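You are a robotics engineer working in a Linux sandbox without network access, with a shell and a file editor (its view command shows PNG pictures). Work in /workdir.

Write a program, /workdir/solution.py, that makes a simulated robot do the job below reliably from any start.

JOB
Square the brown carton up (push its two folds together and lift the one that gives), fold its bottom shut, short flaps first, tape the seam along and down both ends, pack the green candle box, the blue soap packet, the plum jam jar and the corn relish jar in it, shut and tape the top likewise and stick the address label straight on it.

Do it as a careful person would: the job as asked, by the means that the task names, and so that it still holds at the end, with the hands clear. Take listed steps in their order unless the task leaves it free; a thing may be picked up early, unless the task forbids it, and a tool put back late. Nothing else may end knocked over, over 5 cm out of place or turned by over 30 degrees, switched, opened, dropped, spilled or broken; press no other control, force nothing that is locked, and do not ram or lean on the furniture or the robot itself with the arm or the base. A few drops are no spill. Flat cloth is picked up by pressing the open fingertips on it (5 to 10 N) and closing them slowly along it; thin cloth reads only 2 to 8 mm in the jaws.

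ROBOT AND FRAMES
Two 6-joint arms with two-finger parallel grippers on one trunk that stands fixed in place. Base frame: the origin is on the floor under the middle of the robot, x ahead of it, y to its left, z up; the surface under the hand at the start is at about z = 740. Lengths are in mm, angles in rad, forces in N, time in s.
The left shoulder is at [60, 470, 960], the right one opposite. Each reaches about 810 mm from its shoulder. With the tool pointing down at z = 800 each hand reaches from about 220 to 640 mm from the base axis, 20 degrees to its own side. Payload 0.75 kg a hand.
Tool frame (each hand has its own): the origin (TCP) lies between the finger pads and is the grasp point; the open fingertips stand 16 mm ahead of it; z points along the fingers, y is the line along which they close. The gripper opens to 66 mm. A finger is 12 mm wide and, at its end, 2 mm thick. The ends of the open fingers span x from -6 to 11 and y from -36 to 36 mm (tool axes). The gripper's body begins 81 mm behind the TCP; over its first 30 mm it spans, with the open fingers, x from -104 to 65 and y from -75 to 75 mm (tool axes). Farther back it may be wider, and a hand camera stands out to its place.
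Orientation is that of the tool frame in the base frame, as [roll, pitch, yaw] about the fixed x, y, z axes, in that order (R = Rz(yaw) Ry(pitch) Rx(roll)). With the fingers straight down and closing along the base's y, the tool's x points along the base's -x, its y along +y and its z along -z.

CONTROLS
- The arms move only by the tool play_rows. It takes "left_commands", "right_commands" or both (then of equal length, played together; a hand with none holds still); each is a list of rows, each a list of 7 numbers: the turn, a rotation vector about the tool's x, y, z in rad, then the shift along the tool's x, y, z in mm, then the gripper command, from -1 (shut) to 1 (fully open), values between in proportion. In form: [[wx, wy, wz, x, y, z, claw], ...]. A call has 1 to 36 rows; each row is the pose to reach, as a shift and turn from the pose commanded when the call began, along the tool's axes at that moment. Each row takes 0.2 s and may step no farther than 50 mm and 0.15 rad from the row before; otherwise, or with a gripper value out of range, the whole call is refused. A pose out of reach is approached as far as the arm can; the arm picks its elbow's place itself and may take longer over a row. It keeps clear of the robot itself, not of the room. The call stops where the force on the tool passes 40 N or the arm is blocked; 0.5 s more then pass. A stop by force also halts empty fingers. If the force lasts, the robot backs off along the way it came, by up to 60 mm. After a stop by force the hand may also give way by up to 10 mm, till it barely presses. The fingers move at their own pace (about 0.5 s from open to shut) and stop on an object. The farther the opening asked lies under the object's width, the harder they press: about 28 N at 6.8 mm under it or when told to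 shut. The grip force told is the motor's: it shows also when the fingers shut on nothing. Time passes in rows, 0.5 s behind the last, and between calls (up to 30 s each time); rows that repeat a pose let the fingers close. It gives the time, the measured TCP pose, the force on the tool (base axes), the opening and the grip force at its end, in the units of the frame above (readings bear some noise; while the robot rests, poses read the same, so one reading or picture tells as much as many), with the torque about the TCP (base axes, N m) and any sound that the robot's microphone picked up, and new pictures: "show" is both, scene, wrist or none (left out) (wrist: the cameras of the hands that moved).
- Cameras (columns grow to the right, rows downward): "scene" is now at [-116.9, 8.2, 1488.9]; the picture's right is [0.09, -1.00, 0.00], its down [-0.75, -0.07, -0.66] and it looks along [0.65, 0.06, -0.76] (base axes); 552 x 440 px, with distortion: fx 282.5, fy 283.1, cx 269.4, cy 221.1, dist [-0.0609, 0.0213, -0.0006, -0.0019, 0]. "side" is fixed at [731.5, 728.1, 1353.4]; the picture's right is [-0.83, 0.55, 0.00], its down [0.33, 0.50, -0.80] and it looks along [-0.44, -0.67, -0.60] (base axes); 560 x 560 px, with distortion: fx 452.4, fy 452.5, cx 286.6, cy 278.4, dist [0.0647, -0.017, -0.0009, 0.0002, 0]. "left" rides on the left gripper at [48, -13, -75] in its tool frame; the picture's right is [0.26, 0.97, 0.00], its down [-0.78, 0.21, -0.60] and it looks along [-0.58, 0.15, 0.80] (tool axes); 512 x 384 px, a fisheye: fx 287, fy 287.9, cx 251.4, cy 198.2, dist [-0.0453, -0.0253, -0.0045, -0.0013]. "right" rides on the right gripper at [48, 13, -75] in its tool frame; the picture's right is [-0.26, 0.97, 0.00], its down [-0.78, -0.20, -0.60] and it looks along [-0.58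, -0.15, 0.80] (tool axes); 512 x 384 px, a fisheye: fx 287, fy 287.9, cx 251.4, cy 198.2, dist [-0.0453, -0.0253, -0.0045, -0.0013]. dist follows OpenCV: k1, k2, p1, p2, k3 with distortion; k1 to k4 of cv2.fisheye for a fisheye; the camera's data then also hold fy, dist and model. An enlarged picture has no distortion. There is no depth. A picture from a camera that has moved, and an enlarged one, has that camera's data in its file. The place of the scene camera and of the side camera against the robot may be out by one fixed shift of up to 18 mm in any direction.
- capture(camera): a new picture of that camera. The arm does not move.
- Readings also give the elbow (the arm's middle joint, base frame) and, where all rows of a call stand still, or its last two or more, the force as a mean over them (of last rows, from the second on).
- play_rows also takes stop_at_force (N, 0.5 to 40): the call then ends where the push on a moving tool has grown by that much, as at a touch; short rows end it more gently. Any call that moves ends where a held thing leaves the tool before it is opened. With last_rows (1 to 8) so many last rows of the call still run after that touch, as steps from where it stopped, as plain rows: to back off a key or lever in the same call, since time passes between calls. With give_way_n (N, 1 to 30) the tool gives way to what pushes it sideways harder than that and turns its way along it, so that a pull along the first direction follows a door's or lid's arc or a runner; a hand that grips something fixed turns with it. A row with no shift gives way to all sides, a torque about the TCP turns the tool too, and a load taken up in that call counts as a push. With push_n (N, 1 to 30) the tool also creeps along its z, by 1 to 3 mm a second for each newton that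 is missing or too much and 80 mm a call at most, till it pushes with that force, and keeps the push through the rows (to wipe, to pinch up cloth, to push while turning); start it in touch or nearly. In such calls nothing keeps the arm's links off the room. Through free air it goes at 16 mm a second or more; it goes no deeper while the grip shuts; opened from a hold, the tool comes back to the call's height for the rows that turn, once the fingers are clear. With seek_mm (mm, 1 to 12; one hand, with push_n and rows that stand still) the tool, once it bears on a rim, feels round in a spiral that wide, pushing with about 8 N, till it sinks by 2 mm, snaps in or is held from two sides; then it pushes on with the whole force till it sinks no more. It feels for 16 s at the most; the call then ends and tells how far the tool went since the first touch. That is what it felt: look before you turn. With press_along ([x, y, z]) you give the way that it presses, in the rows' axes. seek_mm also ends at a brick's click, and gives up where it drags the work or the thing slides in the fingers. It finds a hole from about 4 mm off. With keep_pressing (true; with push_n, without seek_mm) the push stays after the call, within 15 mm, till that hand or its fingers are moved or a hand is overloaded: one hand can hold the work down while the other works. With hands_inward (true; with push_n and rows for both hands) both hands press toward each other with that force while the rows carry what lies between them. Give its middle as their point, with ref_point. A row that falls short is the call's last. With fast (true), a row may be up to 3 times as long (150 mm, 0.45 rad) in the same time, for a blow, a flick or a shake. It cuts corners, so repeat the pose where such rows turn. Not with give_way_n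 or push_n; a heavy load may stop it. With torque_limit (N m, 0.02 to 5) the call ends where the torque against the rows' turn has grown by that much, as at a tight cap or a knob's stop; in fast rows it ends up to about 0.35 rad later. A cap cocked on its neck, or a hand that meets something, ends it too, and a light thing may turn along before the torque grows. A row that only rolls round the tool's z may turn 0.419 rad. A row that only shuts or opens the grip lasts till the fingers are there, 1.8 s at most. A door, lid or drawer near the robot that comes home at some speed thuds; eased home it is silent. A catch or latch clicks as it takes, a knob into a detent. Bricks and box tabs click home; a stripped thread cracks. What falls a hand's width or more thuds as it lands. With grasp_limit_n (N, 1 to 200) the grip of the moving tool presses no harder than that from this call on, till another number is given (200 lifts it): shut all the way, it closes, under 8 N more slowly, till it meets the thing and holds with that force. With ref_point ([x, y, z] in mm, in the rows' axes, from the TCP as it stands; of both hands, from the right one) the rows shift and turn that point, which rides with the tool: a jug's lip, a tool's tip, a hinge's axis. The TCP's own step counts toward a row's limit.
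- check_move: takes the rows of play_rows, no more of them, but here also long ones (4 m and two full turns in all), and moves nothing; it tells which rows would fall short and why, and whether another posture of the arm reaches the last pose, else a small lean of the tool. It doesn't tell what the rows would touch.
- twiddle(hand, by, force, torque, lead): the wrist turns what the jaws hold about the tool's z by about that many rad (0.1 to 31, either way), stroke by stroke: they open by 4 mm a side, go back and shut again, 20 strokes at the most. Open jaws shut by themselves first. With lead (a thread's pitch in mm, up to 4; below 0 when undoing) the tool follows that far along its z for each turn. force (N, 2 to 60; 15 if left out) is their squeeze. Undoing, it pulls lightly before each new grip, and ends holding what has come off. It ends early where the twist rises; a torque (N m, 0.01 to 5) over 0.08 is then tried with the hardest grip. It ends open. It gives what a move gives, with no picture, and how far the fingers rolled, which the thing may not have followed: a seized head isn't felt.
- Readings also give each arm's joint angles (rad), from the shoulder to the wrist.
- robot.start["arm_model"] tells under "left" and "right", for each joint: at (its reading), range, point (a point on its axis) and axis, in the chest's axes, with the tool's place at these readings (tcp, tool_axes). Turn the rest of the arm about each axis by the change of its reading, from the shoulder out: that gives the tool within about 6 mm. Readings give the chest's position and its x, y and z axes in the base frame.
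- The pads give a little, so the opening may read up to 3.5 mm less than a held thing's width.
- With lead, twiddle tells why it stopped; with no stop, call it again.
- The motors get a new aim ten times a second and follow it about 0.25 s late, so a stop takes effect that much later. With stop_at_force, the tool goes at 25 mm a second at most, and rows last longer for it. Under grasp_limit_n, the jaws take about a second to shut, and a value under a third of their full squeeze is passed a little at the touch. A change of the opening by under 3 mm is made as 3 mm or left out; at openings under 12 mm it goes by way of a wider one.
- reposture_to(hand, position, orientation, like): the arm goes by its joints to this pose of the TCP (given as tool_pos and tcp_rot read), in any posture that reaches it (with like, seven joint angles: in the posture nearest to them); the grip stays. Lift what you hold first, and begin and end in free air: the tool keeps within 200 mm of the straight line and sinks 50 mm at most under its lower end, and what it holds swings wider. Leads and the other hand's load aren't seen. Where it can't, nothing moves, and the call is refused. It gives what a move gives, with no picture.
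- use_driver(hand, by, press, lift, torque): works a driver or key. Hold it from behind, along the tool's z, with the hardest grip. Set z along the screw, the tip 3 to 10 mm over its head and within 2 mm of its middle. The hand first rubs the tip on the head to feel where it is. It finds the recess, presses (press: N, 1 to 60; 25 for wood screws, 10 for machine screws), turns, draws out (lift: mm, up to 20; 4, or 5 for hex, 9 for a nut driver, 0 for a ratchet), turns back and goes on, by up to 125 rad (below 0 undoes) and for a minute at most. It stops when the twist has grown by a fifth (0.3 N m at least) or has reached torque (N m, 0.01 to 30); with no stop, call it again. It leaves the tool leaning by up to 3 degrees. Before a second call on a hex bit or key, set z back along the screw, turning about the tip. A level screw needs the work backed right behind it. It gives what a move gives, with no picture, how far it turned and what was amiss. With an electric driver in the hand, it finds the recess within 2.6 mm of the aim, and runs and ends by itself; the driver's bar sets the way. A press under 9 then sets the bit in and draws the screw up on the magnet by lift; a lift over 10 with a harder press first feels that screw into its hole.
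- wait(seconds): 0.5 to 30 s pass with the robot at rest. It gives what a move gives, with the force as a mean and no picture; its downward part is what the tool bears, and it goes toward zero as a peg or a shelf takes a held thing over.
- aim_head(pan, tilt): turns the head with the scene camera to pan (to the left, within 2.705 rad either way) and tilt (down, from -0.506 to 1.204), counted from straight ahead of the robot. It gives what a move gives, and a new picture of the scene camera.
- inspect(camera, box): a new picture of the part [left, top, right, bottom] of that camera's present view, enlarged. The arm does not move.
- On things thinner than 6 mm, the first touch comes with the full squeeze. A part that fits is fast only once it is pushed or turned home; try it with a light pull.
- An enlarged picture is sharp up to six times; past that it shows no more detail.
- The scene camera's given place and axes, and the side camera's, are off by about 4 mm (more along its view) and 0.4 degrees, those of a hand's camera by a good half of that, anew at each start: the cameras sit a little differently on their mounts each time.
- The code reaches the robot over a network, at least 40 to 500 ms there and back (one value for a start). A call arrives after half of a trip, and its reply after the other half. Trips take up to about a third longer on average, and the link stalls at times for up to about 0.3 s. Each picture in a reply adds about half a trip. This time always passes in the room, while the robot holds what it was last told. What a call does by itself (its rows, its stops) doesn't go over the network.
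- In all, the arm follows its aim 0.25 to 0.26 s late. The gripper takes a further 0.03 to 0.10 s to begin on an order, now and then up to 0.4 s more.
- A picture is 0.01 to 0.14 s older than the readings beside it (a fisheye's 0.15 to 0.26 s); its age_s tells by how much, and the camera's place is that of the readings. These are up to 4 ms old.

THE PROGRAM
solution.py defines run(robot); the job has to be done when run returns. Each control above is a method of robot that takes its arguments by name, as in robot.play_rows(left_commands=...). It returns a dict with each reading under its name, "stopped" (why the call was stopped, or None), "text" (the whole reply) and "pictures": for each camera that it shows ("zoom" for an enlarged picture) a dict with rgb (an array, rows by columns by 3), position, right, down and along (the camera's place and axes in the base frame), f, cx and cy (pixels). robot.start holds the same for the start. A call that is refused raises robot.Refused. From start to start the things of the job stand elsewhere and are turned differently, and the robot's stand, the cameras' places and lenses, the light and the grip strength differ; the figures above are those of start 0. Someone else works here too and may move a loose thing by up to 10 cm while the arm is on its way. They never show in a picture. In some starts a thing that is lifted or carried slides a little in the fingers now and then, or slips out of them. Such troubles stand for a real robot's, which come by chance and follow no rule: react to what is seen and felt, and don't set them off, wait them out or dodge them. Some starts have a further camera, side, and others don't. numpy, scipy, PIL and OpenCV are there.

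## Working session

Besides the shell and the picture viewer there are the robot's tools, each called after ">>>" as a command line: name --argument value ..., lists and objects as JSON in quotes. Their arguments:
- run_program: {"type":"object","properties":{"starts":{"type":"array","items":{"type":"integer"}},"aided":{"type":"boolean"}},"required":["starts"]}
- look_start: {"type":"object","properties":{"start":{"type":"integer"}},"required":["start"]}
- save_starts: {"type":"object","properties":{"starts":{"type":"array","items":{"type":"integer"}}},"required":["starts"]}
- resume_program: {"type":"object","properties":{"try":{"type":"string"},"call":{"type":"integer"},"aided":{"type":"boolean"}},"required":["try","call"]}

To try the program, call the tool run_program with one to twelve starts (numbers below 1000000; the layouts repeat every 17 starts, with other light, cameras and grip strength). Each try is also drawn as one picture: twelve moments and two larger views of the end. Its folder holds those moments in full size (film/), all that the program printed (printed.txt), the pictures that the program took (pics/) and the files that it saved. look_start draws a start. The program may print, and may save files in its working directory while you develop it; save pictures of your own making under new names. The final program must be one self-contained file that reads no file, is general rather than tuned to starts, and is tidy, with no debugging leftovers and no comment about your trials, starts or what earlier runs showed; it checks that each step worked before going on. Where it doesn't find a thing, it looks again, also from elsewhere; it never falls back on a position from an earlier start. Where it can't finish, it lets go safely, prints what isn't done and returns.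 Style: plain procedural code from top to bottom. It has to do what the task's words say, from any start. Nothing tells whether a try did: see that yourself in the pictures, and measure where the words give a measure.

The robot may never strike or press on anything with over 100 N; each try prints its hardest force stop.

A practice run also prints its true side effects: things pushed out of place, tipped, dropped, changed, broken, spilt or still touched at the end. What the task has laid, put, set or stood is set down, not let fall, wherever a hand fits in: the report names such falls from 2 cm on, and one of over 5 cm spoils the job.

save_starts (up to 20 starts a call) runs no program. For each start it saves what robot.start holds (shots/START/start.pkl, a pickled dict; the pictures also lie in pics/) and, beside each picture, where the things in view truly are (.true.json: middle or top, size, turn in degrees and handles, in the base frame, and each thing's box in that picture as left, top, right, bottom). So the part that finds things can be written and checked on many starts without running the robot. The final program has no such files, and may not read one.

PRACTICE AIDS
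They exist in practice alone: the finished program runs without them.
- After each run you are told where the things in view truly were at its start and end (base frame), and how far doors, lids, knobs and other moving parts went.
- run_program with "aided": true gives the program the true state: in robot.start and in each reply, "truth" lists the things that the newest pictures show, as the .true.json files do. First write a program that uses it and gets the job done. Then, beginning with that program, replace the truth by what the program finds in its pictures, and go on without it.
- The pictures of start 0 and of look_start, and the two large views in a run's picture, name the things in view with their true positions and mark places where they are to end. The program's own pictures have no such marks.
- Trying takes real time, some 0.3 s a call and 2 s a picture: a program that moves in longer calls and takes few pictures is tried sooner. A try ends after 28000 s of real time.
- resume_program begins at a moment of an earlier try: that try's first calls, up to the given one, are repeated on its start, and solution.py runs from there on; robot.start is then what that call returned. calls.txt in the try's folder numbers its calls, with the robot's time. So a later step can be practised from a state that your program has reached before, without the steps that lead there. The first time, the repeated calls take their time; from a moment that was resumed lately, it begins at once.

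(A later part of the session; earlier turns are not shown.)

```bash
cd /workdir && cat core.py
```

```text
"""Make up a carton, pack it, tape it shut and label it.

Lengths are in mm and angles in degrees; only joint angles are in rad.
A key is what a hand is to reach: (position, axes, opening of the jaws).
"""
import cv2
import numpy as np
from scipy.spatial.transform import Rotation

HANDS = ('left', 'right')
SIDE = {'left': 1.0, 'right': -1.0}
X, Y, Z = np.eye(3)
TABLE = 740.0
OPEN = 66.0
LIMITS = np.array([[-3.0, 3.0], [-1.78, 1.19], [0.07, 3.07],
                   [-3.0, 3.0], [-1.80, 2.16], [-3.0, 3.0]])
ELBOW = np.array([59.55, 0.0, 300.0])
UPPER_ARM, FOREARM, HAND = np.linalg.norm(ELBOW), 300.0, 199.7
CRANK = np.arctan2(ELBOW[0], ELBOW[2])
STIFFNESS = np.array([150, 265, 265, 60, 90, 22])  # N m per rad

LINK = {}   # the robot and its last reply
ARM = {}    # for each hand: its aim, its command and what it carries
WORLD = {}  # what has been seen


class Trouble(Exception):
    """A step did not work."""


# ---------------------------------------------------------------- geometry

def sind(a):
    return np.sin(np.radians(a))


def cosd(a):
    return np.cos(np.radians(a))


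def unit(v):
    return np.asarray(v, float) / np.linalg.norm(v)


def turn(axis, degrees):
    return Rotation.from_rotvec(unit(axis) * np.radians(degrees)).as_matrix()


def about_z(rad):
    c, s = np.cos(rad), np.sin(rad)
    return np.array([[c, -s, 0], [s, c, 0], [0, 0, 1.0]])


def about_y(rad):
    c, s = np.cos(rad), np.sin(rad)
    return np.array([[c, 0, s], [0, 1.0, 0], [-s, 0, c]])


def rotvec(R):
    return Rotation.from_matrix(R).as_rotvec()


def angle_between(A, B):
    return np.degrees(np.arccos(np.clip((np.trace(A.T @ B) - 1) / 2, -1, 1)))


def wrap(degrees, period=360):
    return (degrees + period / 2) % period - period / 2


def heading(yaw):
    return np.array([cosd(yaw), sind(yaw), 0.0])


def yaw_of(v):
    return np.degrees(np.arctan2(v[1], v[0]))


def axes(z, y):
    """Tool axes with the fingers along z, closing as nearly as can be along y."""
    z = unit(z)
    y = unit(y - z * (y @ z))
    return np.column_stack([np.cross(y, z), y, z])


def leaning(toward, lean, flip=1):
    """Fingers down, tips leaning one way and side by side; flip=1 turns the camera that way."""
    return axes(toward * sind(lean) - Z * cosd(lean), flip * np.cross(toward, Z))


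def tips_at(point, R, opening, finger=0):
    """The key that puts one fingertip (finger=1 or -1, along y) or their middle at a point."""
    return point - R @ [2, finger * (opening / 2 + 1), 16], R, opening


def shifted(key, shift, opening=None):
    return key[0] + shift, key[1], key[2] if opening is None else opening


def blend(a, b, t):
    R = a[1] @ Rotation.from_rotvec(rotvec(a[1].T @ b[1]) * t).as_matrix()
    return a[0] + (b[0] - a[0]) * t, R, b[2]


def divide(paths, step, bend):
    """Cut paths that are played together into steps of at most that length and angle."""
    out = {h: [] for h in paths}
    for i in range(1, len(next(iter(paths.values())))):
        size = max(max(np.linalg.norm(p[i][0] - p[i - 1][0]) / step,
                       angle_between(p[i][1], p[i - 1][1]) / bend) for p in paths.values())
        n = max(1, int(np.ceil(size - 1e-6)))
        for h, p in paths.items():
            out[h] += [blend(p[i - 1], p[i], (j + 1) / n) for j in range(n)]
    return out


# -------------------------------------------------------------- kinematics

def shoulder(hand):
    return np.array([60.0, 470.0 * SIDE[hand], 960.0])


def forward(hand, q):
    s = -SIDE[hand]
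    waist = about_z(s * q[0])
    fore = waist @ about_y(q[1] + q[2])
    R = fore @ about_z(s * q[3]) @ about_y(q[4]) @ about_z(s * q[5])
    return shoulder(hand) + waist @ about_y(q[1]) @ ELBOW + FOREARM * fore[:, 2] + HAND * R[:, 2], R


def joint_margin(q):
    return min((q - LIMITS[:, 0]).min(), (LIMITS[:, 1] - q).min())


def postures(hand, position, R):
    """The joint angles, within their ranges, that give this pose."""
    s = -SIDE[hand]
    w = position - HAND * R[:, 2] - shoulder(hand)
    d = np.linalg.norm(w)
    if not 60 < d < UPPER_ARM + FOREARM - 1:
        return []
    waist = np.arctan2(w[1], w[0])
    pitch = np.arctan2(np.hypot(w[0], w[1]), w[2])
    upper = pitch - CRANK - np.arccos((UPPER_ARM**2 + d * d - FOREARM**2) / (2 * UPPER_ARM * d))
    fore = pitch + np.arccos((FOREARM**2 + d * d - UPPER_ARM**2) / (2 * FOREARM * d))
    M = (about_z(waist) @ about_y(fore)).T @ R
    found = [np.array([s * waist, upper, fore - upper, s * np.arctan2(k * M[1, 2], k * M[0, 2]),
                       k * np.arccos(np.clip(M[2, 2], -1, 1)),
                       s * np.arctan2(k * M[2, 1], -k * M[2, 0])]) for k in (1, -1)]
    return [q for q in found if joint_margin(q) > 0]


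def inverse(hand, position, R, near):
    return min(postures(hand, position, R), key=lambda q: np.abs(q - near).sum(), default=None)


def levers(hand, q):
    """How many metres the TCP moves for a radian of each joint."""
    return np.array([forward(hand, q + d)[0] for d in np.eye(6) / 1000]) - forward(hand, q)[0]


def softness(q):
    """How far each joint trails its command through friction, and how far it sags."""
    reach = UPPER_ARM * np.sin(q[1] + CRANK) + FOREARM * np.sin(q[1] + q[2])
    return (np.array([4, 11 + 0.021 * reach, 9.5, 4, 6, 4]) / 1000,
            np.array([0, 0.07 * (reach - 235), 0, 0, 3, 0]) / 1000)


# ---------------------------------------------------------------- readings

def joints(hand):
    return np.delete(np.array(LINK['reply'][hand + '_joint angles'], float), 2) + ARM[hand]['offset']


def reading(hand):
    reply = LINK['reply']
    return (np.array(reply[hand + '_tool_pos'], float),
            Rotation.from_euler('xyz', reply[hand + '_tcp_rot']).as_matrix())


def pose(hand):
    """Where the hand truly is: its reading, put right for the joints' offsets."""
    (position, R), true = reading(hand), forward(hand, joints(hand))
    read = forward(hand, joints(hand) - ARM[hand]['offset'])
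    return position + true[0] - read[0], true[1] @ read[1].T @ R


def gap(hand):
    return LINK['reply'][hand + '_finger_gap']


def aim(hand):
    return ARM[hand]['aim']


def lag(hand, direction):
    """How far the hand stays behind its aim: a measure of how hard it presses."""
    return (aim(hand)[0] - pose(hand)[0]) @ direction


def push(hand, direction):
    return -np.array(LINK['reply'][hand + '_contact_force']) @ direction


def give(hand, direction):
    """How many mm the hand gives way to a newton."""
    return 1000 * np.sum((levers(hand, ARM[hand]['q']) @ direction)**2 / STIFFNESS)


def read_posture(hand):
    q = inverse(hand, *pose(hand), joints(hand))
    return joints(hand) if q is None else q


# ------------------------------------------------------------------ motion

def adopt(hand):
    """Take the measured pose for the commanded one, as the robot does after a stop."""
    arm, q = ARM[hand], read_posture(hand)
    friction, sag = softness(q)
    arm.update(command=reading(hand), aim=(*pose(hand), arm['aim'][2]), q=q, target=q + arm['bias'],
               slack=np.clip((sag - arm['bias']) / friction, -1, 1))


def connect(robot):
    LINK.update(robot=robot, reply=robot.start)
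    for hand in HANDS:
        ARM[hand] = {'aim': (None, None, OPEN), 'bias': np.zeros(6), 'offset': np.zeros(6),
                     'friction': np.array([1, 1, 0.8, 1, 0.9, 1]), 'load': None, 'force': np.zeros(3)}
        adopt(hand)


def commands_for(hand, keys):
    """Commands that lead the soft joints through the keys, and the arm's state after them."""
    arm = dict(ARM[hand])
    out = [(*arm['command'], arm['aim'][2])]
    for position, R, opening in keys:
        q = inverse(hand, position, R, arm['q'])
        if q is None or np.abs(q - arm['q']).max() > 0.7:
            raise Trouble(f'the {hand} hand cannot reach {position.round()}')
        target = q + arm['bias']
        slack = np.clip(arm['slack'] + (target - arm['target']) / 0.001, -1, 1)
        arm.update(q=q, target=target, slack=slack, aim=(position, R, opening))
        friction, sag = softness(q)
        strain = levers(hand, q) @ arm['force'] / STIFFNESS if arm['force'].any() else 0
        lead = arm['friction'] * friction * slack - sag + strain
        out.append((*forward(hand, target - arm['offset'] + lead), opening))
    return out, arm


def play(keys, step=25.0, bend=6.0, **options):
    """Move through {hand: [key, ...]}, by at most step mm and bend degrees a row."""
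    count = max(len(k) for k in keys.values())
    wanted = divide({h: [aim(h), *k, *[k[-1]] * (count - len(k))] for h, k in keys.items()},
                    step, bend)
    planned = {h: commands_for(h, k) for h, k in wanted.items()}
    path = divide({h: p[0] for h, p in planned.items()}, 49.0, 8.45)
    total = len(next(iter(path.values())))
    size = int(np.ceil(total / np.ceil(total / 36)))
    ARM.update({h: p[1] for h, p in planned.items()})
    for first in range(0, total, size):
        rows = {}
        for h in path:
            p0, R0 = ARM[h]['command']
            part = path[h][first:first + size]
            rows[h + '_commands'] = [[*map(float, (*rotvec(R0.T @ R), *R0.T @ (p - p0))),
                                      float(np.clip(w / 33 - 1, -1, 1))] for p, R, w in part]
            ARM[h]['command'] = part[-1][:2]
        reply = LINK['reply'] = LINK['robot'].play_rows(**rows, **options)
        LINK['heard'] = LINK.get('heard', '') + ''.join(
            line for line in reply['text'].split('\n') if 'heard' in line)
        short = [h for h in path if h + ' hand out of reach' in reply['text']]
        for h in path if reply['stopped'] else short:
            adopt(h)
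        if short:
            raise Trouble(f'the {short[0]} hand fell short')
        if reply['stopped']:
            if 'held thing' not in reply['stopped'] or any(ARM[h]['load'] is not None for h in path):
                raise Trouble(reply['stopped'])
            row = first + int(reply['stopped'].split('row ')[1].split()[0].strip(':')) - 1
            return play({h: k[row * len(k) // total:] for h, k in wanted.items()},
                        step, bend, **options)


def move(hand, *keys, **options):
    play({hand: keys}, **options)


def nudge(hand, shift, opening=None, **options):
    move(hand, shifted(aim(hand), shift, opening), **options)


def withdraw(hand, distance, **options):
    nudge(hand, -distance * aim(hand)[1][:, 2], **options)


def jaws(hand, opening, **options):
    move(hand, *[shifted(aim(hand), 0, opening)] * 3, **options)


def settle(*hands):
    """Correct the joints until the hands stand where they are aimed.

    What a joint is off after it has turned back is half put down to its friction.
    """
    before = {h: ARM[h]['slack'] for h in hands}
    for _ in range(3):
        off = [h for h in hands if np.linalg.norm(pose(h)[0] - aim(h)[0]) > 1.6
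               or angle_between(pose(h)[1], aim(h)[1]) > 1.2]
        if not off:
            return
        for hand in off:
            arm, error = ARM[hand], ARM[hand]['q'] - read_posture(hand)
            error[np.abs(error) < 0.0015] = 0
            share, before[hand] = np.where(arm['slack'] * before[hand] < 0, 0.5, 0.05), arm['slack']
            bias = np.clip(arm['bias'] + (1 - share) * error, -0.04, 0.04)
            arm.update(friction=np.clip(arm['friction'] + share * error * arm['slack'] / softness(arm['q'])[0], 0.4, 1.5),
                       bias=bias, target=arm['q'] + bias, slack=np.where(error, np.sign(error), arm['slack']))
        play({h: [aim(h)] for h in off})


def rest(hand):
    """Aim at where the hand is, so that the joints' friction holds it there."""
    command = ARM[hand]['command']
    adopt(hand)
    ARM[hand].update(command=command, slack=np.zeros(6))
    move(hand, aim(hand))


def feel(directions, reach, step=3.0):
    """Step along {hand: direction} until each hand meets something; say whether they did."""
    def effort(hand):
        return np.array([lag(hand, directions[hand]) / 3.5, push(hand, directions[hand]) / 7])

    least = {h: effort(h) for h in directions}
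    for _ in range(int(reach / step)):
        play({h: [shifted(aim(h), step * directions[h])] for h in least})
        least = {h: np.minimum(e, effort(h)) for h, e in least.items()}
        for hand in [h for h, e in least.items() if (effort(h) - e).sum() > 1.5]:
            del least[hand]
            rest(hand)
        if not least:
            break
    return not least


def bear(hand, force, direction=-Z):
    """Press with that many newtons, also through the moves that follow, until ease is called."""
    for _ in range(6):
        lack = force - push(hand, direction)
        if abs(lack) < 2.5:
            return
        ARM[hand]['force'] = np.clip(ARM[hand]['force'] @ direction + 0.8 * lack, -20, force + 12) * direction
        move(hand, aim(hand))


def ease(*hands):
    for hand in hands:
        ARM[hand]['force'] = np.zeros(3)


# ---------------------------------------------------------------- planning

def block(centre, size, R=np.eye(3)):
    return np.asarray(centre, float), np.asarray(size, float) / 2, R


def distance_to_block(points, thing):
    centre, half, R = thing
    d = np.abs((points - centre) @ R) - half
    return np.linalg.norm(np.maximum(d, 0), axis=-1) + np.minimum(d.max(-1), 0)


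ROOM = {'table': block([500, 0, TABLE - 100], [2000, 3000, 200]),
        'stand': block([-20, 0, 790], [400, 1400, 130])}


def hand_balls(opening):
    """Balls (x, y, z, radius) that stand for the hand, in tool axes."""
    finger = ((-3, 2, 13, 3), (8, 2, 13, 3), (-5, 4, 0, 6), (9, 4, 0, 6), (-10, 7, -20, 8),
              (11, 7, -20, 8), (-17, 13, -42, 10), (13, 13, -42, 10), (0, 12, -62, 16))
    balls = [(x, s * (opening / 2 + y), z, r) for s in (1, -1) for x, y, z, r in finger]
    balls += [(x, s * y, -87, 14) for s in (1, -1) for x in (-10, 10) for y in (12, 37, 62)]
    balls += [(49, 0, -75, 16), (-45, 0, -110, 15), (-76, 0, -103, 25), (-100, 0, -103, 25),
              (0, 0, -122, 33), (0, 0, -160, 33), (0, 0, -200, 33)]
    return np.array(balls, float)


def arm_balls(hand, Q, opening):
    """Centres and radii of the balls that stand for the arm and its load in the postures Q."""
    Q, s = np.atleast_2d(Q), -SIDE[hand]
    upper = Rotation.from_euler('ZY', np.c_[s * Q[:, 0], Q[:, 1]])
    fore = Rotation.from_euler('ZY', np.c_[s * Q[:, 0], Q[:, 1] + Q[:, 2]])
    R = (fore * Rotation.from_euler('ZYZ', np.c_[s * Q[:, 3], Q[:, 4], s * Q[:, 5]])).as_matrix()
    elbow = (shoulder(hand) + upper.apply(ELBOW))[:, None]
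    wrist = elbow + fore.apply(FOREARM * Z)[:, None]
    balls = hand_balls(opening)
    if ARM[hand]['load'] is not None:
        balls = np.vstack([balls, ARM[hand]['load']])
    t = np.arange(1, 7)[None, :, None] / 6
    centres = [wrist + np.einsum('nij,mj->nmi', R, balls[:, :3] + HAND * Z),
               wrist + (elbow - wrist) * t, elbow + (shoulder(hand) - elbow) * t[:, :3]]
    return np.concatenate(centres, 1), np.r_[balls[:, 3], 40, 40, 28, 28, 30, 40, 35, 35, 35]


def clearances(hand, Q, opening, skip=()):
    """For each thing, how far the arm keeps from it in each of the postures Q."""
    centres, radii = arm_balls(hand, Q, opening)
    out = {}
    for name, thing in {**ROOM, **WORLD['blocks']}.items():
        if name not in skip:
            out[name] = (distance_to_block(centres, thing) - radii).min(1)
    if 'arm' not in skip:
        other = HANDS[hand == 'left']
        theirs, their_radii = arm_balls(other, ARM[other]['q'], aim(other)[2])
        d = np.linalg.norm(centres[:, :, None] - theirs, axis=3) - radii[:, None] - their_radii
        out['arm'] = d.min((1, 2)) - 10
    return out


def clearance(hand, Q, opening, skip=()):
    return np.min(list(clearances(hand, Q, opening, skip).values()), 0)


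def trace(hand, keys, q):
    """The postures along the keys from q on, or None where the arm cannot follow."""
    out = [q]
    for position, R, _ in divide({hand: keys}, 30, 7)[hand]:
        q = inverse(hand, position, R, out[-1])
        if q is None or np.abs(q - out[-1]).max() > 0.6:
            return None
        out.append(q)
    return np.array(out)


def rate(hand, options, skip=('carton', 'arm'), held=False):
    """Of some lists of keys, the one with most to spare: its marks, number and first posture.

    With held, the arm has to begin in the kind of posture that it has now.
    """
    found = [(-1000, None, None)]
    for i, keys in enumerate(options):
        for q in postures(hand, *keys[0][:2]):
            change = np.abs(q - ARM[hand]['q'])
            Q = None if held and change[3:].max() > 1.5 else trace(hand, keys, q)
            if Q is None:
                continue
            room = clearances(hand, Q, max(k[2] for k in keys), skip)
            room['table'] = room['table'] + 15
            room = np.min(list(room.values()))
            spare = min(0.2, *map(joint_margin, Q))
            bent = min(0.35, np.abs(Q[:, 4]).min(), 1.5 * (Q[:, 2].min() - CRANK))
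            found.append((50 * spare + 30 * bent + min(room, 15) - 0.25 * change.sum() - 0.1 * i, i, q))
    return max(found, key=lambda f: f[0])


def choose(hand, options, skip=('carton', 'arm'), held=False):
    _, number, q = rate(hand, options, skip, held)
    if q is None:
        raise Trouble(f'the {hand} hand cannot reach {options[0][0][0].round()}')
    return number, q


def room_along(hand, keys, thing):
    """How far the arm keeps from a thing along the keys."""
    Q = trace(hand, keys, choose(hand, [keys])[1])
    return clearances(hand, Q, max(k[2] for k in keys))[thing].min()


def free_way(hand, goal, opening):
    """Postures that lead round the things to the goal posture."""
    start, rng, best = ARM[hand]['q'], np.random.default_rng(0), None
    room_start, room_goal = clearance(hand, [start, goal], opening) - 2
    for i in range(500):
        spread = min(0.5, 0.1 + i / 300) * np.array([0.7, 0.6, 0.7, 1, 1, 1])
        vias = [np.clip(start + (goal - start) * t + rng.normal([0, -0.15, 0, 0, 0, 0], spread),
                        LIMITS[:, 0] + 0.1, LIMITS[:, 1] - 0.1)
                for t in ([], [0.5], [0.1, 0.9])[min(i, 1 + i % 2)]]
        nodes = [start, *vias, goal]
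        path = np.vstack([np.linspace(a, b, int(np.abs(b - a).max() / 0.07) + 2)[1:]
                          for a, b in zip(nodes, nodes[1:])])
        need = np.minimum(25, np.minimum(room_start + 60 * np.abs(path - start).max(1),
                                         room_goal + 60 * np.abs(path - goal).max(1)))
        lack = max(0, (need - clearance(hand, path, opening)).max())
        twist = np.abs(np.diff(path[:, 3]))[np.abs(path[1:, 4]) < 0.2].sum()
        cost = len(path) + 20 * lack + 8 * twist
        if best is None or cost < best[0]:
            best = cost, lack, path
        if best[1] == 0 and (i == 0 or i > 40):
            break
    if best[1] > 15:
        raise Trouble(f'no free way for the {hand} hand')
    return best[2]


def travel(hand, goal, opening, step=48):
    """Go round the things to the goal posture."""
    ARM[hand]['bias'] = np.zeros(6)
    for _ in range(3):
        path = free_way(hand, goal, max(opening, aim(hand)[2]))
        try:
            move(hand, *[(*forward(hand, q), opening) for q in path], step=step, bend=8)
        except Trouble as trouble:
            if 'fell short' not in str(trouble):
                raise
        if np.abs(joints(hand) - goal).max() < 0.3:
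            return
        ARM[hand]['q'] = read_posture(hand)
    raise Trouble(f'the {hand} arm does not take the posture')


def approach(options, look, skip=('carton', 'arm')):
    """Bring each hand to the start of its best list of keys, look again, and return the lists.

    options gives each hand a function that makes the lists from what was last seen.
    """
    for _ in range(4):
        picked = {}
        for hand, make in options.items():
            lists = make()
            picked[hand], q = choose(hand, lists, skip)
            travel(hand, q, lists[picked[hand]][0][2])
        look()
        keys = {hand: make()[picked[hand]] for hand, make in options.items()}
        if all(np.linalg.norm(k[0][0] - aim(h)[0]) < 18 for h, k in keys.items()):
            play({h: k[:1] for h, k in keys.items()})
            settle(*keys)
            return keys
    raise Trouble('the work does not stay put')


def park(*hands):
    """Stand clear of the work and of the head camera's view."""
    for hand in hands:
        out = heading(15 * SIDE[hand])
        position = shoulder(hand) + 260 * out + 130 * Z
        q = max(postures(hand, position, leaning(out, 0, -1)), key=joint_margin)
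        travel(hand, q, aim(hand)[2])
```

```bash
cd /workdir && cat work2.py
```

```text
# ------------------------------------------------------------------- taping
# Gun axes: x runs from the handle to the nose, y toward the roll, z up while it lies.

ROLLER = np.array([141, -50.5, 0])
GRIP = np.array([-60, -17, -4.0])
HELD = (turn(Y, 30) @ np.diag([1.0, -1, -1])).T  # the gun's axes in those of the tool
RAISINGS = [(swing, draw, cant) for cant in (0, 8) for swing in (35, 15) for draw in (0.7, 0.3)]
GUN_BALLS = np.array([(141, -50, -14, 14), (141, -50, 14, 14), (110, -35, 0, 30), (32, 8, 0, 58),
                      (-35, -15, -5, 26), (-90, -17, 0, 16), (-140, -17, 0, 16)], float)
GUN_HULL = np.array([centre + radius * heading(yaw) + z * Z for yaw in range(0, 360, 15)
                     for centre, radius, zs in ((ROLLER, 12, (-28, 26)), ([32, 8, 0], 54, (-24, 24))) for z in zs]
                    + [(-35, -35, -29), (-35, 10, -29)])


def gun_axes(yaw, dip, roll):
    return turn(Z, yaw) @ turn(Y, dip) @ turn(X, roll)


def gun_key(roller, G):
    """The key that brings the held gun's roller to a point and its axes to G."""
    offset, held = WORLD['hold']
    R = G @ held.T
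    return roller - R @ offset, R, 0


def taping_key(a, b, c, dip):
    return gun_key(at(a, b, c), gun_axes(yaw_of(-WORLD['box']['u']), dip, 90))


def raising_keys(swing, draw, cant):
    """The gun is too heavy to lift lying flat, so it is turned upright with its nose on the table."""
    centre, yaw = WORLD['things']['red tape gun']
    lying = gun_axes(yaw, 0, 0)
    keys = []
    for dip, roll, share, height in ((0, 0, 0, 0), (10, 0, 0, 0), (25, 10, 0, 0), (42, 28, 0.15, 0),
                                     (60, 42, 0.4, 0), (74, 60, 0.7, 35), (80, 90, 1, 90)):
        G = gun_axes(yaw - share * swing, dip, max(roll, cant * (1 + dip / 20) * (dip < 30)))
        nose = centre + lying @ (ROLLER + draw * (1 - cosd(dip)) * (GRIP - ROLLER))
        nose[2] = TABLE + height - ((GUN_HULL - ROLLER) @ G.T)[:, 2].min()
        keys.append(gun_key(nose, G))
    return keys + [shifted(keys[-1], 30 * Z), gun_key(nose + 110 * Z, gun_axes(yaw - 45, 82, 90))]


def grip(name, options, width, skip=('arm',)):
    """Shut the left jaws on a thing by the best of the lists of keys, whose second key is the grip."""
    for _ in range(4):
        keys = approach({'left': options}, lambda: look_from_hand(name), (*skip, name))['left']
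        try:
            move('left', keys[1], step=15)
            if lag('left', -Z) < 8:
                jaws('left', 0)
            if aim('left')[2] == 0 and abs(gap('left') - width) < 7:
                return keys
        except Trouble as trouble:
            print(trouble)
        move('left', shifted(aim('left'), 0, OPEN), shifted(aim('left'), 0, OPEN), keys[0])
        park('left')
        look_at_goods()
    raise Trouble(f'the {name} cannot be gripped')


def take_gun():
    WORLD['hold'] = HELD @ (ROLLER - GRIP), HELD

    def options():
        taping = [taping_key(0, 150, 60, 85), taping_key(-160, 0, 0, 92), taping_key(150, 0, -60, 20)]
        return [[shifted(up[0], 60 * Z, 54), shifted(up[0], 0, 54), *up, *taping]
                for up in (raising_keys(*way) for way in RAISINGS)]

    keys = grip('red tape gun', options, 22, ('carton', 'arm'))
    ARM['left']['load'] = np.c_[(GUN_BALLS[:, :3] - GRIP) @ HELD.T, GUN_BALLS[:, 3]]
    del WORLD['blocks']['red tape gun']
    move('left', *keys[3:9], step=15, bend=4.5)
    move('left', *keys[9:11], step=25, bend=4.5)
    note('gun up')


def look_at_held_gun():
    """See how the gun hangs in the hand: it slips a little as it is turned."""
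    (position, R), (offset, held) = pose('left'), WORLD['hold']
    parts = [*LOOKS['red tape gun'][0][:2], slab((32, -50, -24), (125, -40, 24))]

    def model(x):
        return [position + (x[:3] + (part - GRIP) @ (spin(x[3:]) @ HELD).T) @ R.T for part in parts]

    picture = zoom(position + R @ (offset - held @ ROLLER), 210)
    last = np.r_[offset - held @ (ROLLER - GRIP), np.degrees(rotvec(held @ HELD.T))]
    x, _, match = fit(picture, evidence(picture, LOOKS['red tape gun'][2](picture)), model, last / 2,
                      [5, 4, 6, 3, 8, 3], (40, 30, 20, 12, 8, 5, 4, 4))
    held = spin(x[3:]) @ HELD
    saw_held(x, match, held)
    if match < 0.2 or gap('left') < 12:
        raise Trouble('the tape gun is not in the hand')
    WORLD['hold'] = x[:3] + held @ (ROLLER - GRIP), held


def roll(*places, step=8):
    keys = [taping_key(*place) for place in places]
    check('left', keys)
    LINK['heard'] = ''
    move('left', *keys, step=step, bend=4.5)
    log('   roller', where(pose('left')[0] + pose('left')[1] @ WORLD['hold'][0]).round(), 'lag', [round(lag('left', d)) for d in (*box_axes(), Z)], 'F', [round(push('left', d)) for d in (*box_axes(), Z)], round(gap('left')), LINK['heard'][-40:])


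def aim_gun(*place):
    """Bring the roller to a place in free air, and put right how the gun is seen to hang there."""
    for _ in range(3):
        move('left', taping_key(*place), step=15, bend=4.5)
        settle('left')
        before = WORLD['hold']
        look_at_held_gun()
        if np.linalg.norm(WORLD['hold'][0] - before[0]) < 4 and angle_between(WORLD['hold'][1], before[1]) < 3:
            return


def press_roller(place, direction, force, reach):
    """Step the roller along a direction in carton axes until it bears; return how far it went."""
    toward = np.c_[(*box_axes(), Z)] @ direction
    least = lag('left', toward); log('give', round(give('left', toward), 2))
    for way in range(4, reach, 4):
        roll((*place[:3] + way * direction, place[3]))
        least = min(least, lag('left', toward))
        if lag('left', toward) - least > force * give('left', toward) or (DRY and way > reach / 2):
            return way
    raise Trouble('the roller felt nothing')


def tape_seam():
    roll((40, 170, 50, 85), (-120, 120, 50, 90), (-165, 20, 25, 92), step=25)
    aim_gun(-165, 0, -20, 92)
    bear('right', 21)
    roll((-160, 0, -62, 92), (-140, 0, -62, 92))
    roll((-117, 0, -62, 92), step=4)
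    for c in (-47, -32, -17, -4):
        roll((-117, 0, c, 92), step=4)
    roll((-124, 0, 12, 90), (-118, 0, 24, 86), step=5)
    see_roller(at(-120, 0, -20))
    look_at_carton()
    aim_gun(-116, 0, 26, 84)
    top = 26 - press_roller((-116, 0, 26, 84), -Z, 7, 60)
    roll((-80, 0, top, 82))
    u, n = box_axes()
    ease('right')
    move('right', shifted(aim('right'), 35 * Z), shifted(aim('right'), 60 * Z - 150 * n), step=20)
    roll((0, 0, top, 80))
    roll((118, 0, top, 78))
    look_at_carton()
    keys = approach({'right': lambda: [[tips_at(at(-165, 0, 20), R, OPEN), tips_at(at(-140, 0, -22), R, OPEN),
                                        tips_at(at(-122, 0, -22), R, OPEN)]
                                       for R in (slanting(0, lean, flip) for lean in (50, 40, 30) for flip in (-1, 1))]},
                    look_at_carton)['right']
    move('right', *keys[1:], step=10)
    roll((118, 0, 30, 70), (158, 0, 25, 45), step=12)
    aim_gun(155, 0, -6, 25)
    far = 120
    roll((far, 0, -6, 25), step=5)
    roll((far, 0, -30, 25), step=5)
    roll((far, 0, -60, 25), step=5); see_roller()
    for dip in (40, 50, 58, 66):
        roll((far + 6, 0, -60, dip), step=5)
        if 'snap' in LINK['heard']:
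            break
    roll((170, 0, -55, 60), (165, 30, 50, 70), step=15); see_roller(at(120, 0, -20))
    withdraw('right', 60)


def put_gun_back():
    way = RAISINGS[choose('left', [[aim('left'), *raising_keys(*way)[::-1]] for way in RAISINGS],
                          ('carton', 'arm', 'leaflet'), held=True)[0]]
    move('left', *raising_keys(*way)[:-3:-1], step=25, bend=4.5)
    settle('left')
    look_at_held_gun()
    move('left', *raising_keys(*way)[-3::-1], step=12, bend=4.5)
    ARM['left']['load'] = None
    jaws('left', 54)
    nudge('left', 80 * Z)
    set_thing('red tape gun', [*WORLD['things']['red tape gun'][0][:2], WORLD['things']['red tape gun'][1]])
    park('left')
    look_at_goods()
```

```bash
cd /workdir && cat model.py sight.py
```

```text
# --------------------------------------------------------------- the carton
# Carton axes: u runs along the long walls (away from the right arm), n across them
# (toward the left arm). A point (a, b, c) is counted from the middle of the upper opening.

LONG, SHORT, HIGH, FLAP, CARD = 240.0, 170.0, 101.0, 85.0, 3.5
RIM = {'standing': TABLE + FLAP + HIGH + 1, 'upright': TABLE + HIGH + 2}
GOODS = {'green candle box': (100, 40, 40), 'blue soap packet': (70, 45, 30),
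         'plum jam jar': (52, 52, 67), 'corn relish jar': (52, 52, 67)}


def box_axes():
    u = WORLD['box']['u']
    return u, np.cross(Z, u)


def set_box(**changes):
    """Note how the carton is: its state, its middle on the table, u and the walls' angle."""
    box = WORLD.setdefault('box', {})
    box.update(changes)
    box['middle'] = np.r_[box['middle'][:2], TABLE]
    u, n = box_axes()
    length = LONG + SHORT * abs(cosd(box['wall'])) + 2 * CARD
    width = SHORT * sind(box['wall']) + 2 * CARD
    if box['state'] == 'lying':
        size = np.array([length, HIGH + 2 * FLAP, width])
    else:
        size = np.array([length, width, RIM[box['state']] - TABLE + box.get('flaps_up', FLAP)])
        size[1] += 2 * box.get('spread', 0)
    WORLD['blocks']['carton'] = block(box['middle'] + Z * size[2] / 2, size, np.c_[u, n, Z])


def at(a, b, c):
    u, n = box_axes()
    return WORLD['box']['middle'] + a * u + b * n + (RIM[WORLD['box']['state']] - TABLE + c) * Z


def where(point):
    return np.array([*box_axes(), Z]) @ (point - at(0, 0, 0))


def on_long_flap(side, a, r, fold):
    """A point on a long flap's outer face, r from its crease; side=1 is the left arm's side."""
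    return at(a, side * (SHORT / 2 + 1 - r * sind(fold) + 2 * cosd(fold)),
              r * cosd(fold) + 2 * sind(fold))


def on_short_flap(end, b, r, fold):
    """A point on a short flap's outer face, r from its crease; end=1 is the far end."""
    return at(end * (LONG / 2 - r * sind(fold) + 2 * cosd(fold)), b,
              r * cosd(fold) + 2 * sind(fold) - 4)


def slanting(azimuth, lean, flip):
    """Fingers down, their tips leaning the way that is turned from u toward n by azimuth."""
    return leaning(turn(Z, azimuth) @ WORLD['box']['u'], lean, flip)


# ------------------------------------------------------------------- seeing
# A thing is modelled as convex parts, each an array of corners, and its outline is fitted to
# an evidence map: 1 where a picture has the thing's colour, -1 where not, 0 where it may be hidden.

def project(picture, points):
    d = (points - picture['position']) @ picture['axes']
    return picture['middle'] + picture['f'] * d[..., :2] / np.maximum(d[..., 2:], 20)


def on_plane(picture, pixels, height):
    flat = (np.asarray(pixels, float) - picture['middle']) / picture['f']
    rays = flat @ picture['axes'][:, :2].T + picture['axes'][:, 2]
    return picture['position'] + rays * (height - picture['position'][2]) / rays[..., 2:]


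def develop(raw):
    """Free a picture of distortion and split it into redness, yellowness and brightness."""
    rgb, f, middle = np.asarray(raw['rgb']), raw['f'], np.array([raw['cx'], raw['cy']])
    if raw.get('model') == 'fisheye':
        lens = np.array([[f, 0, middle[0]], [0, raw['fy'], middle[1]], [0, 0, 1.0]])
        f, middle = 260.0, np.array([340.0, 240.0])
        plain = np.array([[f, 0, middle[0]], [0, f, middle[1]], [0, 0, 1.0]])
        rgb = cv2.fisheye.undistortImage(rgb, lens, np.array(raw['dist'], float), None, plain, (680, 480))
    red, green, blue = cv2.split(np.log(cv2.GaussianBlur(rgb.astype(np.float32), (0, 0), 0.8) + 4))
    light = np.exp(np.maximum(np.maximum(red, green), blue))
    return {'position': np.array(raw['position'], float), 'f': f, 'middle': middle,
            'axes': np.c_[raw['right'], raw['down'], raw['along']], 'rgb': rgb, 'size': np.array(red.shape[::-1]),
            'red': red - green, 'yellow': green - blue, 'light': light / np.float32(np.percentile(light, 90))}


def ramp(value, zero, one):
    return np.clip((value - zero) / (one - zero), 0, 1).astype(np.float32)


def evidence(picture, likeness):
    """What is dark or colourful, and unlike the thing, may be in front of it."""
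    red, yellow, light = picture['red'], picture['yellow'], picture['light']
    hidden = (light < np.where(yellow < 0.13, 0.52, 0.33)) | (abs(red - 0.18) > 0.24) | (yellow > 0.58)
    hidden = cv2.morphologyEx((hidden & (likeness < 0.5)).astype(np.uint8), cv2.MORPH_OPEN, np.ones((5, 5)))
    return ((2 * likeness - 1) * (1 - cv2.dilate(hidden, np.ones((5, 5))))).astype(np.float32)


def sample(image, pixels):
    return cv2.remap(image, pixels.astype(np.float32), None, cv2.INTER_LINEAR)


def outline(picture, parts):
    """Points on the parts' joint outline, as weights on their corners, and its outward normals."""
    hulls, first = [], 0
    for part in parts:
        hulls.append(first + cv2.convexHull(project(picture, part).astype(np.float32), returnPoints=False)[:, 0])
        first += len(part)
    corners = np.vstack(parts)
    pixels = project(picture, corners)
    start, end = np.concatenate(hulls), np.concatenate([np.roll(h, -1) for h in hulls])
    along = pixels[end] - pixels[start]
    length = np.linalg.norm(along, axis=1) + 1e-6
    total = np.cumsum(np.minimum(length, 600))
    marks = np.arange(2, total[-1], 4)
    edge = np.searchsorted(total, marks)
    share = ((total[edge] - marks) / np.minimum(length, 600)[edge])[:, None]
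    weights = np.eye(first)[start[edge]] * share + np.eye(first)[end[edge]] * (1 - share)
    normals = (along[:, ::-1] * [1, -1] / length[:, None])[edge]
    beside = project(picture, weights @ corners)[:, None] + normals[:, None] * [[2.5], [5], [8]]
    outer = sample(1 - silhouette(picture, parts), beside).min(1) > 0.9
    return weights[outer], normals[outer]


def find_edges(signs, pixels, normals, reach):
    """How far along each normal the thing's edge lies, and how clear it is.

    An edge against what may hide the thing counts only where it lies outside the outline.
    """
    offsets = np.arange(-reach - 4, reach + 4.1, 0.5)
    sums = np.cumsum(sample(signs, pixels[:, None] + normals[:, None] * offsets[:, None]), 1)
    inside, outside = (sums[:, 8:-8] - sums[:, :-16]) / 8, (sums[:, 16:] - sums[:, 8:-8]) / 8
    offsets = offsets[8:-8] - 0.25
    filled = sums[:, 8:-8] - sums[:, [sums.shape[1] // 2]] > 1.4 * offsets
    clear = np.minimum(inside, 0.6 * (filled & (offsets > -1)) - outside)
    best = np.argmax((inside - outside) * (clear > 0.25) - 0.3 * abs(offsets) / reach, 1)
    return offsets[best], ramp(clear[np.arange(len(best)), best], 0.25, 0.6)


def fit(picture, signs, model, guess, spread, reaches=(24, 16, 10, 6, 4, 4)):
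    """Fit model(x) to the evidence, with x about guess give or take spread.

    Returns x, its inverse covariance and the share of the outline in view that lies on an edge.
    """
    guess, spread = np.array(guess, float), np.array(spread, float)
    x, certainty, match = guess, np.eye(len(guess)), 0
    for reach in reaches:
        weights, normals = outline(picture, model(x))
        if len(weights) < 8:
            return guess, np.diag(spread**-2), 0
        pixels, *moved = (project(picture, weights @ np.vstack(model(x + d)))
                          for d in (0, *np.diag(spread / 100)))
        slopes = 100 * np.sum((moved - pixels) * normals, -1).T
        miss, clear = find_edges(signs, pixels, normals, reach)
        step = np.zeros(len(x))
        for width in (reach / 2, reach / 3, reach / 5, reach / 5):
            trust = clear / (1 + ((miss - slopes @ step) / width)**2)**2 / 6
            certainty = slopes.T * trust @ slopes + np.eye(len(x))
            step = np.linalg.solve(certainty, slopes.T * trust @ miss + (guess - x) / spread)
        x = x + step * spread
        in_view = abs(sample(signs, pixels[:, None] + normals[:, None] * [[-3], [3]])).min(1) > 0
        match = np.sum(in_view * clear * (abs(miss - slopes @ step) < 2.5)) / (in_view.sum() + 8)
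    return x, certainty / np.outer(spread, spread), match


def silhouette(picture, parts, scale=1.0):
    image = np.zeros([int(n * scale) for n in picture['red'].shape], np.float32)
    for part in parts:
        pixels = np.round(((project(picture, part) + 0.5) * scale - 0.5) * 8).astype(np.int32)
        cv2.fillConvexPoly(image, cv2.convexHull(pixels), 1, shift=3)
    return image


def locate(picture, signs, model, guesses, spread, reach):
    """Slide each guess over the table by up to reach, then fit the best ones; x begins with the place.

    Returns x and the share of the outline that matches.
    """
    small = cv2.resize(signs, [n // 4 for n in signs.shape[::-1]], interpolation=cv2.INTER_AREA)

    def slide(x, reach):
        parts = model(x)
        centre = np.vstack(parts).mean(0)
        pad = int(min(80, reach * picture['f'] / np.linalg.norm(centre - picture['position']) / 4))
        shape = silhouette(picture, parts, 0.25)
        scores = cv2.matchTemplate(np.pad(small, pad), 1.6 * shape - 0.6 * cv2.dilate(shape, np.ones((5, 5))),
                                   cv2.TM_CCORR)
        _, score, _, best = cv2.minMaxLoc(scores)
        shift = on_plane(picture, project(picture, centre) + 4 * (np.array(best) - pad), centre[2]) - centre
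        return score, np.r_[x[:2] + shift[:2], x[2:]]

    slid = sorted((slide(np.array(x, float), reach) for x in guesses), key=lambda s: -s[0])
    fits = [fit(picture, signs, model, slide(x, reach / 4)[1], spread, (16, 10, 6, 4, 4)) for _, x in slid[:3]]
    x, _, match = max(fits, key=lambda f: slide(f[0], 0)[0] * (3 + f[2]))
    return x, match


# ------------------------------------------------------ what things look like

CUBE = np.array([(i, j, k) for i in (0, 1) for j in (0, 1) for k in (0, 1)], float)


def carton_parts(state, x):
    """x: middle, yaw, the walls' angle, then the folds of the upper and of the lower flaps.

    The flaps are counted front, far, back, near.
    """
    u, wall = heading(x[3]), x[4]
    if state == 'lying':
        frame, height = np.c_[u, -Z, np.cross(Z, u)], CARD + SHORT / 2 * sind(wall)
    else:
        frame, height = np.c_[u, np.cross(Z, u), Z], RIM[state] - TABLE - HIGH / 2
    corners = [LONG / 2 * i * X + SHORT / 2 * j * heading(wall) for i, j in ((-1, 1), (1, 1), (1, -1), (-1, -1))]
    parts = []
    for i, corner in enumerate(corners):
        side = corners[(i + 1) % 4] - corner
        along = unit(side)
        out, crease = np.array([-along[1], along[0], 0]), HIGH / 2 + 1 - 4 * (i % 2)
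        parts.append(corner - crease * Z + CUBE @ [side, CARD * out, 2 * crease * Z])
        for up, fold in ((Z, x[5 + i]), (-Z, x[9 + i])):
            flap, face = up * cosd(fold) - out * sind(fold), out * cosd(fold) + up * sind(fold)
            parts.append(corner + CARD * along + crease * up + CARD / 2 * (out - face)
                         + CUBE @ [side - 2 * CARD * along, CARD * face, FLAP * flap])
    return list(np.array(parts) @ frame.T + x[:3] + height * Z)


def slab(low, high):
    return low + CUBE * np.subtract(high, low)


def drum(x, y, radius, low, high):
    return np.array([(x + radius * cosd(a), y + radius * sind(a), z) for a in range(0, 360, 15) for z in (low, high)])


def like_card(p):
    """Card is redder than the table, in sun and shade; by how much depends on the camera."""
    hue = p['red'] - p['yellow'] / 3
    plain = hue[(abs(p['yellow'] - 0.33) < 0.17) & (abs(p['red'] - 0.22) < 0.19) & (p['light'] > 0.33)]
    table, card = 0.045, 0.165
    for _ in range(4):
        table, card = (np.median(np.append(plain[abs(plain - c) < 0.05], c)) for c in (table, card))
    step = max(card - table, 0.08)
    return (ramp(hue, table + 0.2 * step, table + 0.8 * step) * (p['red'] > table + 0.09)
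            * (hue < card + 0.13) * (p['yellow'] < 0.6) * (p['light'] > 0.3))


def like_flat_card(p):
    """Lit evenly, card can be told from the table's wooden rim, which is yellower."""
    likeness, yellow = like_card(p), cv2.blur(p['yellow'], (3, 3))
    usual = np.median(np.append(yellow[likeness > 0.9], 0.35))
    return likeness * ramp(yellow, usual + 0.08, usual + 0.04)


def like_red(p):
    return ramp(p['red'] - p['yellow'] / 2, 0.3, 0.55)


def like_tape(p):
    return np.minimum(ramp(p['yellow'], 0.45, 0.7), ramp(p['red'], 0.25, 0.42))


def like_paper(p):
    white = np.minimum(ramp(p['yellow'], 0.2, 0.11), ramp(p['light'], 0.35, 0.65))
    return cv2.morphologyEx(white, cv2.MORPH_CLOSE, np.ones((7, 7)))


def like_leaflet(p):
    palest = np.percentile(p['yellow'][p['light'] > np.median(p['light'])], 10)
    pale = ramp(cv2.blur(p['yellow'], (3, 3)), palest + 0.07, palest + 0.02) * (p['light'] > 0.45)
    return cv2.morphologyEx(pale, cv2.MORPH_CLOSE, np.ones((5, 5)))


# For each thing: its parts about its middle, the middle's height, and how like it a pixel is.
LOOKS = {
    'red tape gun': ([slab((-153, -28, -17), (-30, -6, 13)), drum(32, 8, 54, -24, 24), drum(141, -50.5, 12, -24, 16)],
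                     29, lambda p: np.maximum(like_red(p), like_tape(p))),
    'leaflet': ([slab((-164, -210, -1), (164, 210, 1)) @ turn(Y, -54).T], 133, like_leaflet),
    'address label': ([slab((-38, -57, 0), (38, 57, 0.3))], 75, like_paper),
    'green candle box': ([slab((-50, -20, -20), (50, 20, 20))], 20,
                         lambda p: np.minimum(ramp(p['red'], 0.05, -0.2), ramp(p['yellow'], -0.2, -0.05))),
    'blue soap packet': ([slab((-35, -22.5, -15), (35, 22.5, 15))], 15,
                         lambda p: np.minimum(ramp(p['red'], 0.05, -0.2), ramp(p['yellow'], 0.05, -0.15))),
    'plum jam jar': ([drum(0, 0, 25, 23, 33.5), drum(0, 0, 24.5, -29, 20)], 33.5,
                     lambda p: ramp(p['red'] - p['yellow'] / 2, 0.14, 0.36)),
    'corn relish jar': ([drum(0, 0, 25, 23, 33.5), drum(0, 0, 24.5, -29, 20)], 33.5,
                        lambda p: np.minimum(ramp(p['yellow'] - p['red'], 0.14, 0.3), ramp(abs(p['red'] - 0.18), 0.28, 0.18))),
}


def thing_parts(name, x):
    """x: the middle's place on the table and the yaw."""
    return [part @ about_z(np.radians(x[2])).T + [x[0], x[1], TABLE + LOOKS[name][1]] for part in LOOKS[name][0]]
```

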